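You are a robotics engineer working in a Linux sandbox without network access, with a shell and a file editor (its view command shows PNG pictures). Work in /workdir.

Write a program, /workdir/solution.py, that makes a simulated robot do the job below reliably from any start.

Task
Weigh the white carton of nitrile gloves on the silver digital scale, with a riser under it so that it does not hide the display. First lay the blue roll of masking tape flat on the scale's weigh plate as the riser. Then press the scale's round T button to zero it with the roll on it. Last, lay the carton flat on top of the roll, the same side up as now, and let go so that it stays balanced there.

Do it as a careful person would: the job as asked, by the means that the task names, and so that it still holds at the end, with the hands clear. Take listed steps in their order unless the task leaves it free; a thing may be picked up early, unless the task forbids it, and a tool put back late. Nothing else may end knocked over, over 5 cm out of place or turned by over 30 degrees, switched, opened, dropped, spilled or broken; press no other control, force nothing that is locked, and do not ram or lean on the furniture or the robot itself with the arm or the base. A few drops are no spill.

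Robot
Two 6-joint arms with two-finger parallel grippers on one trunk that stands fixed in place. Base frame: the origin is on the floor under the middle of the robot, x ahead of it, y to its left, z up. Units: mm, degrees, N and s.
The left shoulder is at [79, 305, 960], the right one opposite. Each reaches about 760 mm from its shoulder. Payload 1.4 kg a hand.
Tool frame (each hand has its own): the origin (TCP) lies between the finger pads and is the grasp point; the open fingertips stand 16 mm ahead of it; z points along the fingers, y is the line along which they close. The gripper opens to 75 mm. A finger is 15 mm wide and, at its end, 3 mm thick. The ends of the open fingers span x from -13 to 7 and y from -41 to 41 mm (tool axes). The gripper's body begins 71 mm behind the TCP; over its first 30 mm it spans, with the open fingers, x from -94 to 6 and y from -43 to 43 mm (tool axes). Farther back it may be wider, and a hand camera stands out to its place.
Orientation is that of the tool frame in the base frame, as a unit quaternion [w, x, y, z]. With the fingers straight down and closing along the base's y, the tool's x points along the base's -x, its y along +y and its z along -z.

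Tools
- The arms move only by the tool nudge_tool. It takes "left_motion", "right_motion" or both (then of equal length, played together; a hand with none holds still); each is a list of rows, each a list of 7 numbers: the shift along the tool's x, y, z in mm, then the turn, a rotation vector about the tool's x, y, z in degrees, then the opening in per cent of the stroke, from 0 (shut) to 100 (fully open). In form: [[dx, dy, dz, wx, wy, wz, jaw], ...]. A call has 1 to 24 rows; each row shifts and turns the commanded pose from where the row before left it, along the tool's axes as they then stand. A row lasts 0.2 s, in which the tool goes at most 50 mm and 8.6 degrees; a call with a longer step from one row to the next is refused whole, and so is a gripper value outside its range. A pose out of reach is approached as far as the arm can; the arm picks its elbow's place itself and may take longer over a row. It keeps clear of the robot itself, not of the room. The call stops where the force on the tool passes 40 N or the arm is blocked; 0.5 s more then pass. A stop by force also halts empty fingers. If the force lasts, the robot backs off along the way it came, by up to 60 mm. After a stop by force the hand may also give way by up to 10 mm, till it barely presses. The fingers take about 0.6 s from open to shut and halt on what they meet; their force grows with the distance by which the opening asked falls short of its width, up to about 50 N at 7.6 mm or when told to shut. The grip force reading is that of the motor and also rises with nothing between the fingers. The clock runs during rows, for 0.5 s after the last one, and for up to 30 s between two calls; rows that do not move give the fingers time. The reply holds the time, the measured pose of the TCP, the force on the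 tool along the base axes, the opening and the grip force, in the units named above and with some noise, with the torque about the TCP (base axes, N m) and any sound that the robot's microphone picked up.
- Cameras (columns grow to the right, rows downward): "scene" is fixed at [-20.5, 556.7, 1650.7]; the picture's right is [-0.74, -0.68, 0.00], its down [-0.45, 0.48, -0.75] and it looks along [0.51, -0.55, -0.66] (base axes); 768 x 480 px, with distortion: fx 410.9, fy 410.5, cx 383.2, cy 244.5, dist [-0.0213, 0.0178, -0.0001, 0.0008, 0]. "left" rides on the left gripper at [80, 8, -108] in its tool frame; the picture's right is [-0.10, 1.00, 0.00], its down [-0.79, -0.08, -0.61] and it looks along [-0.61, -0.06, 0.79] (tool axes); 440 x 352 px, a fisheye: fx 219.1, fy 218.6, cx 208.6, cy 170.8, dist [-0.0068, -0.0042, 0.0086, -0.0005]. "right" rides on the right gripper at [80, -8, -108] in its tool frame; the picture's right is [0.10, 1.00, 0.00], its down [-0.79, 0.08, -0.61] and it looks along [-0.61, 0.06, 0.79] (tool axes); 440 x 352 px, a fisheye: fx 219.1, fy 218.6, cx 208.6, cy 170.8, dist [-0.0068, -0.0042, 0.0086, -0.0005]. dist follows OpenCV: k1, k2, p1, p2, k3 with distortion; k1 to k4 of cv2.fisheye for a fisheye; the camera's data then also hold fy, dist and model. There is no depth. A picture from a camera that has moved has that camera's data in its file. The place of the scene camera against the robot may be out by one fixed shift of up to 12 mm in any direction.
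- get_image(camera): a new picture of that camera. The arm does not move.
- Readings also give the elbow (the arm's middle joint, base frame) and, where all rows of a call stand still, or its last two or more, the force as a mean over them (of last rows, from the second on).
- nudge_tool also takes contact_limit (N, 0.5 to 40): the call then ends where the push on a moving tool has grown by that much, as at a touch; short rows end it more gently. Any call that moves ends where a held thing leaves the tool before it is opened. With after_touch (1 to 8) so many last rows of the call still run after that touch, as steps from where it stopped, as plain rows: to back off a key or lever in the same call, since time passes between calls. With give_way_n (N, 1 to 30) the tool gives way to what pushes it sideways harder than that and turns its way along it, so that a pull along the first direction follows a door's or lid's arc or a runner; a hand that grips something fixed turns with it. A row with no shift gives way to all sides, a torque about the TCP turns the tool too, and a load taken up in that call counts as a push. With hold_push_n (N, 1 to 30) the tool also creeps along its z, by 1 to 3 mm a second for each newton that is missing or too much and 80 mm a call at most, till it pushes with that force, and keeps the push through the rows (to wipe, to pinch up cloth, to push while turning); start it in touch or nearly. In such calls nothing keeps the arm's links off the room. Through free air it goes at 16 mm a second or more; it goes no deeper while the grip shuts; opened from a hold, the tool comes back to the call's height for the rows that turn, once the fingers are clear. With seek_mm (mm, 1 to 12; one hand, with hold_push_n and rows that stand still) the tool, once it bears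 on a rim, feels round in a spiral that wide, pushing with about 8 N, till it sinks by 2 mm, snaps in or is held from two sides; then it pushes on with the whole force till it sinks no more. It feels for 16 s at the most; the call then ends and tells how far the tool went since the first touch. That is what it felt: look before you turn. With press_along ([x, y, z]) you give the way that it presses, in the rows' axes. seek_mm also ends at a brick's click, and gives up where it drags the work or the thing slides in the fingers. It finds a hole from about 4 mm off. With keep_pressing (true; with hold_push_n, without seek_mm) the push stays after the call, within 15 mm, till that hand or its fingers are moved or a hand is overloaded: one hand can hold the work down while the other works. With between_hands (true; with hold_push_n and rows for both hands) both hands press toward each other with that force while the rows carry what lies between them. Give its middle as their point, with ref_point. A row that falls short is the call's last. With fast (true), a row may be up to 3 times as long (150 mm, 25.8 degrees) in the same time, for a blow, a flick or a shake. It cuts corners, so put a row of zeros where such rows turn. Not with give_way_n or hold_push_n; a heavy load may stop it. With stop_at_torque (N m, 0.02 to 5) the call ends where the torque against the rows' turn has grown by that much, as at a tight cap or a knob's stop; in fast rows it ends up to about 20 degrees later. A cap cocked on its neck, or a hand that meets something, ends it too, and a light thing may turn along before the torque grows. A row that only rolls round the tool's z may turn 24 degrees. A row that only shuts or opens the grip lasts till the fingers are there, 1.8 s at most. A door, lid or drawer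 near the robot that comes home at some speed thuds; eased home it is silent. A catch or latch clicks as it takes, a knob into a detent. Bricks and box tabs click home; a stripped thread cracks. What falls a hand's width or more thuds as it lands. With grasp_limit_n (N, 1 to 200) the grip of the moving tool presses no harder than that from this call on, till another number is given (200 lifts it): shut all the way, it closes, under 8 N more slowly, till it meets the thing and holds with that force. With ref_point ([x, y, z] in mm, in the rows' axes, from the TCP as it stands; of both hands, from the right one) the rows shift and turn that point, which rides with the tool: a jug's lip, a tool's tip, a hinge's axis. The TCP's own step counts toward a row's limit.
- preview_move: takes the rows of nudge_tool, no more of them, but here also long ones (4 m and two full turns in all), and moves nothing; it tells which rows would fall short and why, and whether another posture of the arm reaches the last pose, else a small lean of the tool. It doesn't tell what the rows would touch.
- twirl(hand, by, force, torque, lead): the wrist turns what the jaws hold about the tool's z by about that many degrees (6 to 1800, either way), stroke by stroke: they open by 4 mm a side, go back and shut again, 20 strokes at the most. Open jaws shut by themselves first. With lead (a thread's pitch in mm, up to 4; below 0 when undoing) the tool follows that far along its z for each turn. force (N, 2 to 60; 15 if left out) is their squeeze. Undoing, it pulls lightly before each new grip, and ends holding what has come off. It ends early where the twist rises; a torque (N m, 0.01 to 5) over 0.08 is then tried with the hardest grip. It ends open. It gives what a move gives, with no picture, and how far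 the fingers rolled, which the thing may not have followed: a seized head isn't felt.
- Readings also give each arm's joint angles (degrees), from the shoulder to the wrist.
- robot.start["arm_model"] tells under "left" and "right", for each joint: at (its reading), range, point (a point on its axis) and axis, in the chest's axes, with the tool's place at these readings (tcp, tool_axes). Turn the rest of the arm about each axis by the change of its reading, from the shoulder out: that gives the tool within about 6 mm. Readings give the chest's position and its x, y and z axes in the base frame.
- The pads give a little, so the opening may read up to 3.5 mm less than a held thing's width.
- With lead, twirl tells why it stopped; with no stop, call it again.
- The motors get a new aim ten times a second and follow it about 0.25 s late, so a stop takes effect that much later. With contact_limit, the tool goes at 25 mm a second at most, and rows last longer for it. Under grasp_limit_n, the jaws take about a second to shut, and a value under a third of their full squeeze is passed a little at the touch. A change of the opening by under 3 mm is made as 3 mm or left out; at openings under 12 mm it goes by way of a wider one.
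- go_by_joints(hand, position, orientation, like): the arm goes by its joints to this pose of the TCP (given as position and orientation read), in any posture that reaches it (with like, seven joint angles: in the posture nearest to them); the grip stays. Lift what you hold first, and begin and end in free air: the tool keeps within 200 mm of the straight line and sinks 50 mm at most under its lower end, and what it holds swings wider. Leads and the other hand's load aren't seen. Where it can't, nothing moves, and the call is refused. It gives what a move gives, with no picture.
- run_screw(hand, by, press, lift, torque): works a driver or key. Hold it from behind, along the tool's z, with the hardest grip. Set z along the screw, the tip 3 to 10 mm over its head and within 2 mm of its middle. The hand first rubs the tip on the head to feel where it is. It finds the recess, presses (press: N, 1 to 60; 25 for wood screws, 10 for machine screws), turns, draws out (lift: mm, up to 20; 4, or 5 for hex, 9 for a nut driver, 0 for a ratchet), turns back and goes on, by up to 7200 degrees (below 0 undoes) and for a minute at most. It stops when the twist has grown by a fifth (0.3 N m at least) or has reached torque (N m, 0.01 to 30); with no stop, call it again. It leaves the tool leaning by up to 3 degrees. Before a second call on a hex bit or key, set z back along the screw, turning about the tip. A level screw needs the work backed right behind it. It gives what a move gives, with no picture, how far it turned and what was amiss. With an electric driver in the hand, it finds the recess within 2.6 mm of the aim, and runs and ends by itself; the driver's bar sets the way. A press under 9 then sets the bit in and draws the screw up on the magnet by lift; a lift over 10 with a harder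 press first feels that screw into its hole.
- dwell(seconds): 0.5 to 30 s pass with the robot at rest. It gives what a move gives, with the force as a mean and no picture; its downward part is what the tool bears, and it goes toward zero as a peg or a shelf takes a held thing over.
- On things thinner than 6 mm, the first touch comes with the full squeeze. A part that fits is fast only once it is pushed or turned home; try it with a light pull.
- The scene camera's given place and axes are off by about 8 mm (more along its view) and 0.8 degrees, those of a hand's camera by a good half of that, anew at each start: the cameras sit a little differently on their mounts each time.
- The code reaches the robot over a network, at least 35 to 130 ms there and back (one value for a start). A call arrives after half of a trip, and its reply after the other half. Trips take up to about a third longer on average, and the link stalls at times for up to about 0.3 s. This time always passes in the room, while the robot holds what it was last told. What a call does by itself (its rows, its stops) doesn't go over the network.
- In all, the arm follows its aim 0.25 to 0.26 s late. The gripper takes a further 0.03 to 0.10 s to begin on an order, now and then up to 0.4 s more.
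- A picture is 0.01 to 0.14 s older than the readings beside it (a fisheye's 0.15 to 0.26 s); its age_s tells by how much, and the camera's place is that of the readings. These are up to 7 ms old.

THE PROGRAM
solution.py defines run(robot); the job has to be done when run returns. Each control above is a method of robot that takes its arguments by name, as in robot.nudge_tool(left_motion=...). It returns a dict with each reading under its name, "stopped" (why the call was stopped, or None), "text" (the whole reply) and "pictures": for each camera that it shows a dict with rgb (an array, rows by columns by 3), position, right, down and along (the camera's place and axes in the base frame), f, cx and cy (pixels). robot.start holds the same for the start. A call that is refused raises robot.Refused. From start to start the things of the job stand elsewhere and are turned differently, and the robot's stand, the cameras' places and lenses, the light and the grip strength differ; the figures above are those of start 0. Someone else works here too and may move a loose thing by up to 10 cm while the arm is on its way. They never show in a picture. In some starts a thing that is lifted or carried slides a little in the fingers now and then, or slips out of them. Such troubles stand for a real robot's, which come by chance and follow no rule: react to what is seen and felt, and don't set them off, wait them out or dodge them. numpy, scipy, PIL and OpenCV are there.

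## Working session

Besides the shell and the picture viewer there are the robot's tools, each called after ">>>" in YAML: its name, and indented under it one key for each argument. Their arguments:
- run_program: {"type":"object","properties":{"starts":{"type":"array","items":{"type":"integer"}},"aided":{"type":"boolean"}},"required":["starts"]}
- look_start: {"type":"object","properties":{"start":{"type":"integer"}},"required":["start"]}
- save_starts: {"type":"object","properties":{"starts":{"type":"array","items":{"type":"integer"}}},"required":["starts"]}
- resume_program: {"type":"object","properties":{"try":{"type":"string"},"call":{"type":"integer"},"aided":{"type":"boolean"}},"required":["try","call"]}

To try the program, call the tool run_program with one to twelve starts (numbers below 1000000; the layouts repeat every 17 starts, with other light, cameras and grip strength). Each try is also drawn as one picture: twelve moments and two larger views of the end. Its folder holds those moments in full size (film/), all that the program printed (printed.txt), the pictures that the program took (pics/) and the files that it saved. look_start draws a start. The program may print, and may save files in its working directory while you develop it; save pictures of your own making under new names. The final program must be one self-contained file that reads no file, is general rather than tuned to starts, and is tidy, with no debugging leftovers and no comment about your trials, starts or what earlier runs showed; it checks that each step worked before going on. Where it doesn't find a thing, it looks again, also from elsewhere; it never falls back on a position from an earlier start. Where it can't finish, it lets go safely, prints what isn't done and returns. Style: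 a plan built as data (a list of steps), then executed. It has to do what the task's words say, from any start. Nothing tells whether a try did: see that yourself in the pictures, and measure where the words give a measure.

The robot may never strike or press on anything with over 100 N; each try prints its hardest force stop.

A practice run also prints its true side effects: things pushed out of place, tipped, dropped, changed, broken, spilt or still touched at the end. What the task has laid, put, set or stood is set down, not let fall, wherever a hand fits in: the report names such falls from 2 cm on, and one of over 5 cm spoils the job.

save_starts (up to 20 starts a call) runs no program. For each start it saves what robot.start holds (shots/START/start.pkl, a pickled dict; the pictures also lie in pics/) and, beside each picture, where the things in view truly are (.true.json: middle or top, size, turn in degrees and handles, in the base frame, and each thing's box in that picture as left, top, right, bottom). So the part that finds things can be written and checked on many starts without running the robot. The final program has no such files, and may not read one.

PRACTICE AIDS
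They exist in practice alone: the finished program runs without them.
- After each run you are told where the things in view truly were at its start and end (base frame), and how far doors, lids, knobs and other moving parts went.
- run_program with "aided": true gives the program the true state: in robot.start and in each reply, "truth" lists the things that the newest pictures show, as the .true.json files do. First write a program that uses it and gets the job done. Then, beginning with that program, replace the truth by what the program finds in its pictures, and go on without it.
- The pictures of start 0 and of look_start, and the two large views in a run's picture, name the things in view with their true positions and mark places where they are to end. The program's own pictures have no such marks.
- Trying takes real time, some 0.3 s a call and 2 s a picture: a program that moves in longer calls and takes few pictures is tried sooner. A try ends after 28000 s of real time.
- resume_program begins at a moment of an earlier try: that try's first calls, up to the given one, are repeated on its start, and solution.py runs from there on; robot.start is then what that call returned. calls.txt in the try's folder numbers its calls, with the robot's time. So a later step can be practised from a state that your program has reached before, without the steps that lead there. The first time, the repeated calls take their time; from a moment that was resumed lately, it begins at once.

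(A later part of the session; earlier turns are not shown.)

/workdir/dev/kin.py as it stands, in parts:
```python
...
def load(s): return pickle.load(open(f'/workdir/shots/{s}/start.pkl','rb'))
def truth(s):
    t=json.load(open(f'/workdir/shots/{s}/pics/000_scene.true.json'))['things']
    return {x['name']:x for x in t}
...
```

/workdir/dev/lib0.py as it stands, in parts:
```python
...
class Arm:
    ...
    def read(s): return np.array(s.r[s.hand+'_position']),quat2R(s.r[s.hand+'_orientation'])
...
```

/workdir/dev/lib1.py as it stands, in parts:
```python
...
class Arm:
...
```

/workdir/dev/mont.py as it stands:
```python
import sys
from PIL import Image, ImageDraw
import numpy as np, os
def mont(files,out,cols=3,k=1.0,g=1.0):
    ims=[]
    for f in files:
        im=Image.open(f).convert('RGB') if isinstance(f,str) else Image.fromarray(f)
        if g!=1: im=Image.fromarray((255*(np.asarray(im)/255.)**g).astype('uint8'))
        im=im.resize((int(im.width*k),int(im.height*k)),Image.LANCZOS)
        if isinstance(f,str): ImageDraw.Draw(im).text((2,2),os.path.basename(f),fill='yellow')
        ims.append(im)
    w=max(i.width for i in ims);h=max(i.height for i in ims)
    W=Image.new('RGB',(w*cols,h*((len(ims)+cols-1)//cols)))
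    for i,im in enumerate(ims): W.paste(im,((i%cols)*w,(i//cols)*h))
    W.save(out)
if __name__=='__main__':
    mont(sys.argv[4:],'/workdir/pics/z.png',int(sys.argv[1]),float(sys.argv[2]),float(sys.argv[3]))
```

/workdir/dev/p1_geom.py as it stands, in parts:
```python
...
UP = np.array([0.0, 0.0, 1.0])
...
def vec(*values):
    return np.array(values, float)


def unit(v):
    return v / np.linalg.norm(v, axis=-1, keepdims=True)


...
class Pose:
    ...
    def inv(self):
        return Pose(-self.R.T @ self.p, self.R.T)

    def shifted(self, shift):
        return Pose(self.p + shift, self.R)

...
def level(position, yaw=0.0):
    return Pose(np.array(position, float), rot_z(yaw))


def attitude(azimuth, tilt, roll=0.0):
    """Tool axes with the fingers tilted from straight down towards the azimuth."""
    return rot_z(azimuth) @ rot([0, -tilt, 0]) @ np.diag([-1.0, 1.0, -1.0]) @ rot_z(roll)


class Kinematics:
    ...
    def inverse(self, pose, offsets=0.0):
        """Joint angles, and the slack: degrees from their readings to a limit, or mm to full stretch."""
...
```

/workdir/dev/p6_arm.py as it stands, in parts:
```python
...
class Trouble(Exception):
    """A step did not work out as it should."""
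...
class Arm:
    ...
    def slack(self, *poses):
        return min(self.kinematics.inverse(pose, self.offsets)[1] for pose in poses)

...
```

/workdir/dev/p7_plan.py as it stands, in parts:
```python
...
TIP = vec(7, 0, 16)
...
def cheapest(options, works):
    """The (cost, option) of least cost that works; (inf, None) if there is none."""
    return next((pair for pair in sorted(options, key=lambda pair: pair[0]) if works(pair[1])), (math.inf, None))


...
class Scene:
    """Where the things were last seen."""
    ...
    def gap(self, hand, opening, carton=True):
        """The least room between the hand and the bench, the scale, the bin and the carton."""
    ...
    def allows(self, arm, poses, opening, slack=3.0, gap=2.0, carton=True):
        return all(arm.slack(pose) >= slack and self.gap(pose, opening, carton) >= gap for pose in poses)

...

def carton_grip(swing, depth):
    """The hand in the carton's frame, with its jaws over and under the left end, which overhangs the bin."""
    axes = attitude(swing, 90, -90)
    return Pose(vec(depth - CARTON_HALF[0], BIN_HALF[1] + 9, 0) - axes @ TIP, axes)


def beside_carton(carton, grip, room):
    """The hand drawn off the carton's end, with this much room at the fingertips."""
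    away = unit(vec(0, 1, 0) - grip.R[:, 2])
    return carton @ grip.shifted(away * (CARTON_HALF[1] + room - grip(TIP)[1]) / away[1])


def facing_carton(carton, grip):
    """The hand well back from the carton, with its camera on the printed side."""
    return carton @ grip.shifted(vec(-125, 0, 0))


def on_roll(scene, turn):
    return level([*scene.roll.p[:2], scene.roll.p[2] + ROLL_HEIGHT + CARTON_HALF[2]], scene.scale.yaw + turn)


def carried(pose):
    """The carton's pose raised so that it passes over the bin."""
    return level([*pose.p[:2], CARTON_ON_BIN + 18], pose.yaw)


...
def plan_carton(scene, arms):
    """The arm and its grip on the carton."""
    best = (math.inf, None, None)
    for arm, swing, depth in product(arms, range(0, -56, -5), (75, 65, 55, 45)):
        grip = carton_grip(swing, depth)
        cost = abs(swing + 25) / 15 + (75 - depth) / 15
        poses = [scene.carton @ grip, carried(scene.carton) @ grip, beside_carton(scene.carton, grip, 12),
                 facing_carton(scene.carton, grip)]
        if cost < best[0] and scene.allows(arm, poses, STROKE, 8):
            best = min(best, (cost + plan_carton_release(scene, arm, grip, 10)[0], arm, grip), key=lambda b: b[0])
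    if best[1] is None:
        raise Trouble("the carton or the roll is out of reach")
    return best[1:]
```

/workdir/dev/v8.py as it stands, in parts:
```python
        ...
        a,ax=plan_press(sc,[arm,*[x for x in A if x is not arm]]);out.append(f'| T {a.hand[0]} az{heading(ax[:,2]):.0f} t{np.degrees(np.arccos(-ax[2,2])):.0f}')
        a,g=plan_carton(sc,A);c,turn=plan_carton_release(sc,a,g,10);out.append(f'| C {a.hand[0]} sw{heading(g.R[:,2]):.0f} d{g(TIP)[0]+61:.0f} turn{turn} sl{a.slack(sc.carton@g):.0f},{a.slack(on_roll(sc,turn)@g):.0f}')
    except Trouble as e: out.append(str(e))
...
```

```bash
cd /workdir/dev; cat > v9.py <<'EOF'
from vt import *
class Rb: pass
for s in (0,14):
    rb=Rb();rb.start=load(s);rd=dict(rb.start);A=[Arm(rb,h,rd) for h in('left','right')];T=truth(s)
    b=vec(*T['box of nitrile gloves']['centre']);pan=T['digital scale pan']['top']
    sc=Scene(level(pan),level(pan),level(b),level([*b[:2],1002.5]))
    for arm in A:
      for sw in(0,-15,-35):
        grip=carton_grip(sw,65)
        poses = [sc.carton @ grip, carried(sc.carton) @ grip, beside_carton(sc.carton, grip, 12),facing_carton(sc.carton, grip)]
        c=on_roll(sc,0);p2=[c@grip,beside_carton(c, grip, 20), carried(c) @ grip]
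        print(s,arm.hand,sw,[(round(arm.slack(p)),round(sc.gap(p,75))) for p in poses],[(round(arm.slack(p)),round(sc.gap(p,75,False))) for p in p2],arm.kinematics.inverse(poses[0])[0].round())
EOF
timeout 500 python3 v9.py
```

```text
0 left 0 [(28, 4), (28, -14), (28, 13), (28, 10)] [(26, -1), (22, 14), (28, 96)] [ 48.  43.  73. -26. 138.  90.]
0 left -15 [(28, 4), (28, -14), (28, 13), (28, 10)] [(27, 12), (24, 14), (28, 97)] [ 42.  39.  80. -29. 117.  90.]
0 left -35 [(28, 4), (28, -14), (28, 13), (28, 10)] [(28, 14), (28, 14), (28, 103)] [ 35.  39.  79. -29.  90.  90.]
0 right 0 [(28, 4), (28, -14), (28, 13), (28, 10)] [(-7, -1), (-21, 14), (-27, 96)] [ 31.  20. 109. -40. 121. -90.]
0 right -15 [(28, 4), (28, -14), (28, 13), (26, 10)] [(-55, 12), (-75, 14), (-73, 97)] [ 35.  28.  97. -36. 140. -90.]
0 right -35 [(16, 4), (16, -14), (12, 13), (6, 10)] [(-268, 14), (-292, 14), (-281, 103)] [ 37.  42.  75. -27. 162. -90.]
14 left 0 [(-114, 4), (-119, -14), (-66, 13), (-54, 10)] [(28, -1), (28, 14), (28, 96)] [ 56.  77.  14.  -1. 146.  90.]
14 left -15 [(-90, 4), (-94, -14), (-46, 13), (-23, 10)] [(28, 12), (28, 14), (28, 97)] [ 52.  77.  14.  -1. 127.  90.]
14 left -35 [(-80, 4), (-85, -14), (-43, 13), (-4, 10)] [(28, 14), (28, 14), (28, 103)] [ 47.  77.  14.  -0. 102.  90.]
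14 right 0 [(28, 4), (28, -14), (28, 13), (28, 10)] [(28, -1), (28, 14), (28, 96)] [  2.  18. 112. -40.  92. -90.]
14 right -15 [(28, 4), (28, -14), (28, 13), (28, 10)] [(28, 12), (28, 14), (26, 97)] [  8.  23. 106. -38. 113. -90.]
14 right -35 [(28, 4), (28, -14), (28, 13), (28, 10)] [(-15, 14), (-24, 14), (-34, 103)] [ 13.  33.  90. -33. 138. -90.]
```

```bash
cd /workdir/dev; python3 - <<'EOF'
s=open('p7_plan.py').read()
s=s.replace('''        poses = [scene.carton @ grip, carried(scene.carton) @ grip, beside_carton(scene.carton, grip, 12),
                 facing_carton(scene.carton, grip)]
        if cost < best[0] and scene.allows(arm, poses, STROKE, 8):''','''        poses = [scene.carton @ grip, beside_carton(scene.carton, grip, 12), facing_carton(scene.carton, grip)]
        if cost < best[0] and scene.allows(arm, poses, STROKE, 8) and arm.slack(carried(scene.carton) @ grip) > 8:''')
open('p7_plan.py','w').write(s)
EOF
timeout 500 python3 v8.py | sed 's/^\([0-9]*\).*| C/\1 C/'
```

```text
0 C l sw-25 d75 turn0 sl28,28 0.1s
1 C l sw-25 d75 turn0 sl28,28 0.0s
2 C l sw-25 d75 turn0 sl28,28 0.4s
3 C l sw-25 d75 turn0 sl28,28 0.0s
4 C l sw-25 d75 turn0 sl28,26 0.0s
5 C l sw-25 d75 turn0 sl28,24 0.2s
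6 C l sw-25 d75 turn0 sl25,28 0.0s
7 C l sw-25 d75 turn0 sl28,25 0.2s
8 C l sw-25 d75 turn0 sl28,23 0.2s
9 C r sw-20 d65 turn0 sl28,19 0.2s
10 C l sw-25 d75 turn0 sl28,26 0.2s
11 C r sw-5 d75 turn0 sl28,28 0.2s
12 C l sw-25 d75 turn0 sl28,25 0.0s
13 C l sw-25 d75 turn0 sl25,28 0.1s
14 C r sw-20 d65 turn0 sl28,28 0.7s
15 C l sw-25 d65 turn0 sl20,26 0.2s
16 l c5.4 s1 t45 y-6 l0 rel4.4 az-14; | T l az-31 t45 the carton or the roll is out of reach 0.7s
```

```bash
cd /workdir/dev; cat > v9.py <<'EOF'
from vt import *
class Rb: pass
for s in (16,):
    rb=Rb();rb.start=load(s);rd=dict(rb.start);A=[Arm(rb,h,rd) for h in('left','right')];T=truth(s)
    b=vec(*T['box of nitrile gloves']['centre']);pan=T['digital scale pan']['top']
    sc=Scene(level(pan),level(pan),level(b),level([*b[:2],1002.5]))
    for arm,sws in zip(A,((-20,-30,-40,-50,-60),(0,-5))):
      for sw in sws:
       for d in (35,45,60):
        grip=carton_grip(sw,d)
        poses = [sc.carton @ grip, carried(sc.carton) @ grip, beside_carton(sc.carton, grip, 12),facing_carton(sc.carton, grip)]
        o=[]
        for turn in(0,10,20,28):
            c=on_roll(sc,turn);p2=[c@grip,beside_carton(c, grip, 20), carried(c) @ grip];o.append([round(arm.slack(p)) for p in p2]+[round(sc.gap(p2[0],75,False))])
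        print(arm.hand,sw,d,[round(arm.slack(p)) for p in poses],o)
print(np.abs(arm.kinematics.links),arm.kinematics.shoulder)
EOF
timeout 500 python3 v9.py
```

```text
left -20 35 [5, 0, 28, 28] [[28, 28, 28, 14], [28, 28, 28, 3], [28, 26, 28, -4], [28, 26, 28, 0]]
left -20 45 [-3, -8, 28, 28] [[28, 28, 28, 14], [28, 28, 28, 5], [28, 27, 28, -4], [28, 26, 28, -4]]
left -20 60 [-14, -19, 26, 28] [[28, 28, 28, 14], [28, 28, 28, 8], [28, 28, 28, -4], [28, 27, 28, -4]]
left -30 35 [4, -2, 28, 28] [[28, 28, 28, 14], [28, 28, 28, 10], [28, 27, 28, -3], [28, 26, 28, 0]]
left -30 45 [-4, -9, 28, 28] [[28, 28, 28, 14], [28, 28, 28, 12], [28, 28, 28, 0], [28, 26, 28, -4]]
left -30 60 [-16, -21, 20, 28] [[28, 28, 28, 14], [28, 28, 28, 13], [28, 28, 28, 4], [28, 28, 28, -4]]
left -40 35 [-5, -10, 27, 28] [[28, 28, 28, 14], [28, 28, 28, 14], [28, 28, 28, 5], [28, 27, 28, 0]]
left -40 45 [-13, -18, 19, 28] [[28, 28, 28, 14], [28, 28, 28, 14], [28, 28, 28, 7], [28, 27, 28, -4]]
left -40 60 [-25, -30, 6, 28] [[28, 28, 28, 14], [28, 28, 28, 14], [28, 28, 28, 11], [28, 28, 28, 1]]
left -50 35 [-20, -25, 8, 28] [[28, 28, 28, 14], [28, 28, 28, 14], [28, 28, 28, 10], [28, 28, 28, 0]]
left -50 45 [-28, -33, -1, 28] [[28, 28, 28, 14], [28, 28, 28, 14], [28, 28, 28, 11], [28, 28, 28, 3]]
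left -50 60 [-41, -46, -14, 28] [[28, 28, 28, 14], [28, 28, 28, 14], [28, 28, 28, 14], [28, 28, 28, 8]]
left -60 35 [-41, -46, -17, 28] [[27, 22, 27, 14], [28, 28, 28, 14], [28, 28, 28, 12], [28, 28, 28, 5]]
left -60 45 [-50, -54, -26, 28] [[27, 23, 20, 14], [28, 28, 28, 14], [28, 28, 28, 14], [28, 28, 28, 8]]
left -60 60 [-62, -67, -39, 28] [[27, 23, 6, 14], [28, 28, 28, 14], [28, 28, 28, 14], [28, 28, 28, 12]]
right 0 35 [28, 28, 28, 28] [[-28, -35, -47, -1], [14, 18, -7, -4], [28, 28, 28, -4], [28, 28, 28, -4]]
right 0 45 [28, 28, 28, 28] [[-35, -41, -54, -1], [6, 11, -15, -4], [28, 28, 22, -4], [28, 28, 28, -4]]
right 0 60 [28, 28, 28, 28] [[-45, -50, -63, -1], [-6, 0, -26, -4], [28, 28, 9, -4], [28, 28, 28, -4]]
right -5 35 [28, 28, 28, 28] [[-43, -53, -62, 4], [0, 1, -20, -4], [28, 28, 19, -4], [28, 28, 28, -2]]
right -5 45 [28, 28, 28, 28] [[-50, -59, -68, 4], [-8, -6, -28, -4], [28, 28, 11, -4], [28, 28, 28, -4]]
right -5 60 [28, 28, 28, 28] [[-60, -68, -78, 4], [-20, -17, -39, -4], [19, 28, -2, -4], [28, 28, 25, -4]]
[263.96644775 252.17227959  74.01386151] (19.999863101405612+960.1j)
```

```bash
cd /workdir/dev; python3 - <<'EOF'
s=open('p7_plan.py').read()
a=s.index("def carton_grip")
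s=s[:a]+'''def carton_grip(end, swing, depth):
    """The hand in the carton's frame, jaws over and under the left (1) or right (-1) end that overhangs the bin."""
    axes = attitude(-end * swing, 90, -end * 90)
    return Pose(vec(depth - CARTON_HALF[0], end * (BIN_HALF[1] + 9), 0) - axes @ TIP, axes)


def beside_carton(carton, grip, room):
    """The hand drawn off the carton's end, with this much room at the fingertips."""
    away = unit(vec(0, np.sign(grip.p[1]), 0) - grip.R[:, 2])
    return carton @ grip.shifted(away * (CARTON_HALF[1] + room - abs(grip(TIP)[1])) / abs(away[1]))


def facing_carton(carton, grip):
    """The hand well back from the carton, with its camera on the printed side."""
    return carton @ grip.shifted(vec(-125, 0, 0))


def on_roll(scene, turn):
    return level(scene.roll.p + (ROLL_HEIGHT + CARTON_HALF[2]) * UP, scene.scale.yaw + turn)


def carried(scene, carton, grip):
    """The carton raised to pass over the bin; higher if the lower finger has to cross the bin too."""
    crossing = grip.p[1] * scene.bin.inv()(scene.scale.p)[1] < 0
    return level([*carton.p[:2], CARTON_ON_BIN + (44 if crossing else 18)], carton.yaw)


def plan_carton_release(scene, arm, grip, slack):
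    """How far to turn the carton from square so that the hand can lay it on the roll and get away."""
    def works(turn):
        carton = on_roll(scene, turn)
        hand, inward = carton @ grip, carton.R[:, 1] * -np.sign(grip.p[1])
        poses = [hand, beside_carton(carton, grip, 15), carried(scene, carton, grip) @ grip]
        return (scene.allows(arm, poses, STROKE, slack, 0, False)
                and scene.gap(hand.shifted(5 * inward), STROKE, False) > 0)

    return cheapest([(abs(turn) / 5, turn) for turn in range(-20, 21, 5)], works)


def plan_carton(scene, arms):
    """The arm and its grip on the carton."""
    best = (math.inf, None, None)
    for arm, end, swing, depth in product(arms, (1, -1), range(0, 46, 5), (75, 65, 55, 45)):
        grip, lifted = carton_grip(end, swing, depth), None
        lifted = carried(scene, scene.carton, grip)
        cost = abs(swing - 20) / 15 + (75 - depth) / 15 + (lifted.p[2] - CARTON_ON_BIN) / 10
        poses = [scene.carton @ grip, beside_carton(scene.carton, grip, 12), facing_carton(scene.carton, grip)]
        if cost < best[0] and scene.allows(arm, poses, STROKE, 10) and arm.slack(lifted @ grip) > 10:
            best = min(best, (cost + plan_carton_release(scene, arm, grip, 12)[0], arm, grip), key=lambda b: b[0])
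    if best[1] is None:
        raise Trouble("the carton or the roll is out of reach")
    return best[1:]
'''.replace("grip, lifted = carton_grip(end, swing, depth), None","grip = carton_grip(end, swing, depth)")
open('p7_plan.py','w').write(s)
s=open('v8.py').read().replace("sw{heading","end{np.sign(g.p[1])} gap{sc.gap(on_roll(sc,turn)@g,75,False):.0f} sw{heading");open('v8.py','w').write(s)
EOF
timeout 500 python3 v8.py | sed 's/^\([0-9]*\).*| C/\1 C/'
```

```text
0 C l end1.0 gap14 sw-25 d75 turn0 sl28,28 0.1s
1 C l end1.0 gap14 sw-25 d75 turn0 sl28,28 0.1s
2 C l end1.0 gap14 sw-25 d75 turn0 sl28,28 0.7s
3 C l end1.0 gap14 sw-25 d75 turn0 sl28,28 0.1s
4 C l end1.0 gap14 sw-25 d75 turn0 sl28,26 0.1s
5 C l end1.0 gap14 sw-25 d75 turn0 sl28,24 0.2s
6 C l end1.0 gap14 sw-25 d75 turn0 sl25,28 0.0s
7 C l end1.0 gap14 sw-25 d75 turn0 sl28,25 0.2s
8 C l end1.0 gap14 sw-25 d75 turn0 sl28,23 0.2s
9 C r end1.0 gap14 sw-20 d65 turn0 sl28,19 0.2s
10 C l end1.0 gap14 sw-25 d75 turn0 sl28,26 0.2s
11 C r end1.0 gap4 sw-5 d75 turn0 sl28,28 0.2s
12 C l end1.0 gap14 sw-25 d75 turn0 sl28,25 0.0s
13 C l end1.0 gap14 sw-25 d75 turn0 sl25,28 0.1s
14 C r end1.0 gap4 sw-5 d75 turn0 sl28,28 1.2s
15 C l end1.0 gap14 sw-20 d65 turn0 sl19,26 0.2s
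16 C r end-1.0 gap4 sw5 d75 turn0 sl28,28 0.7s
```

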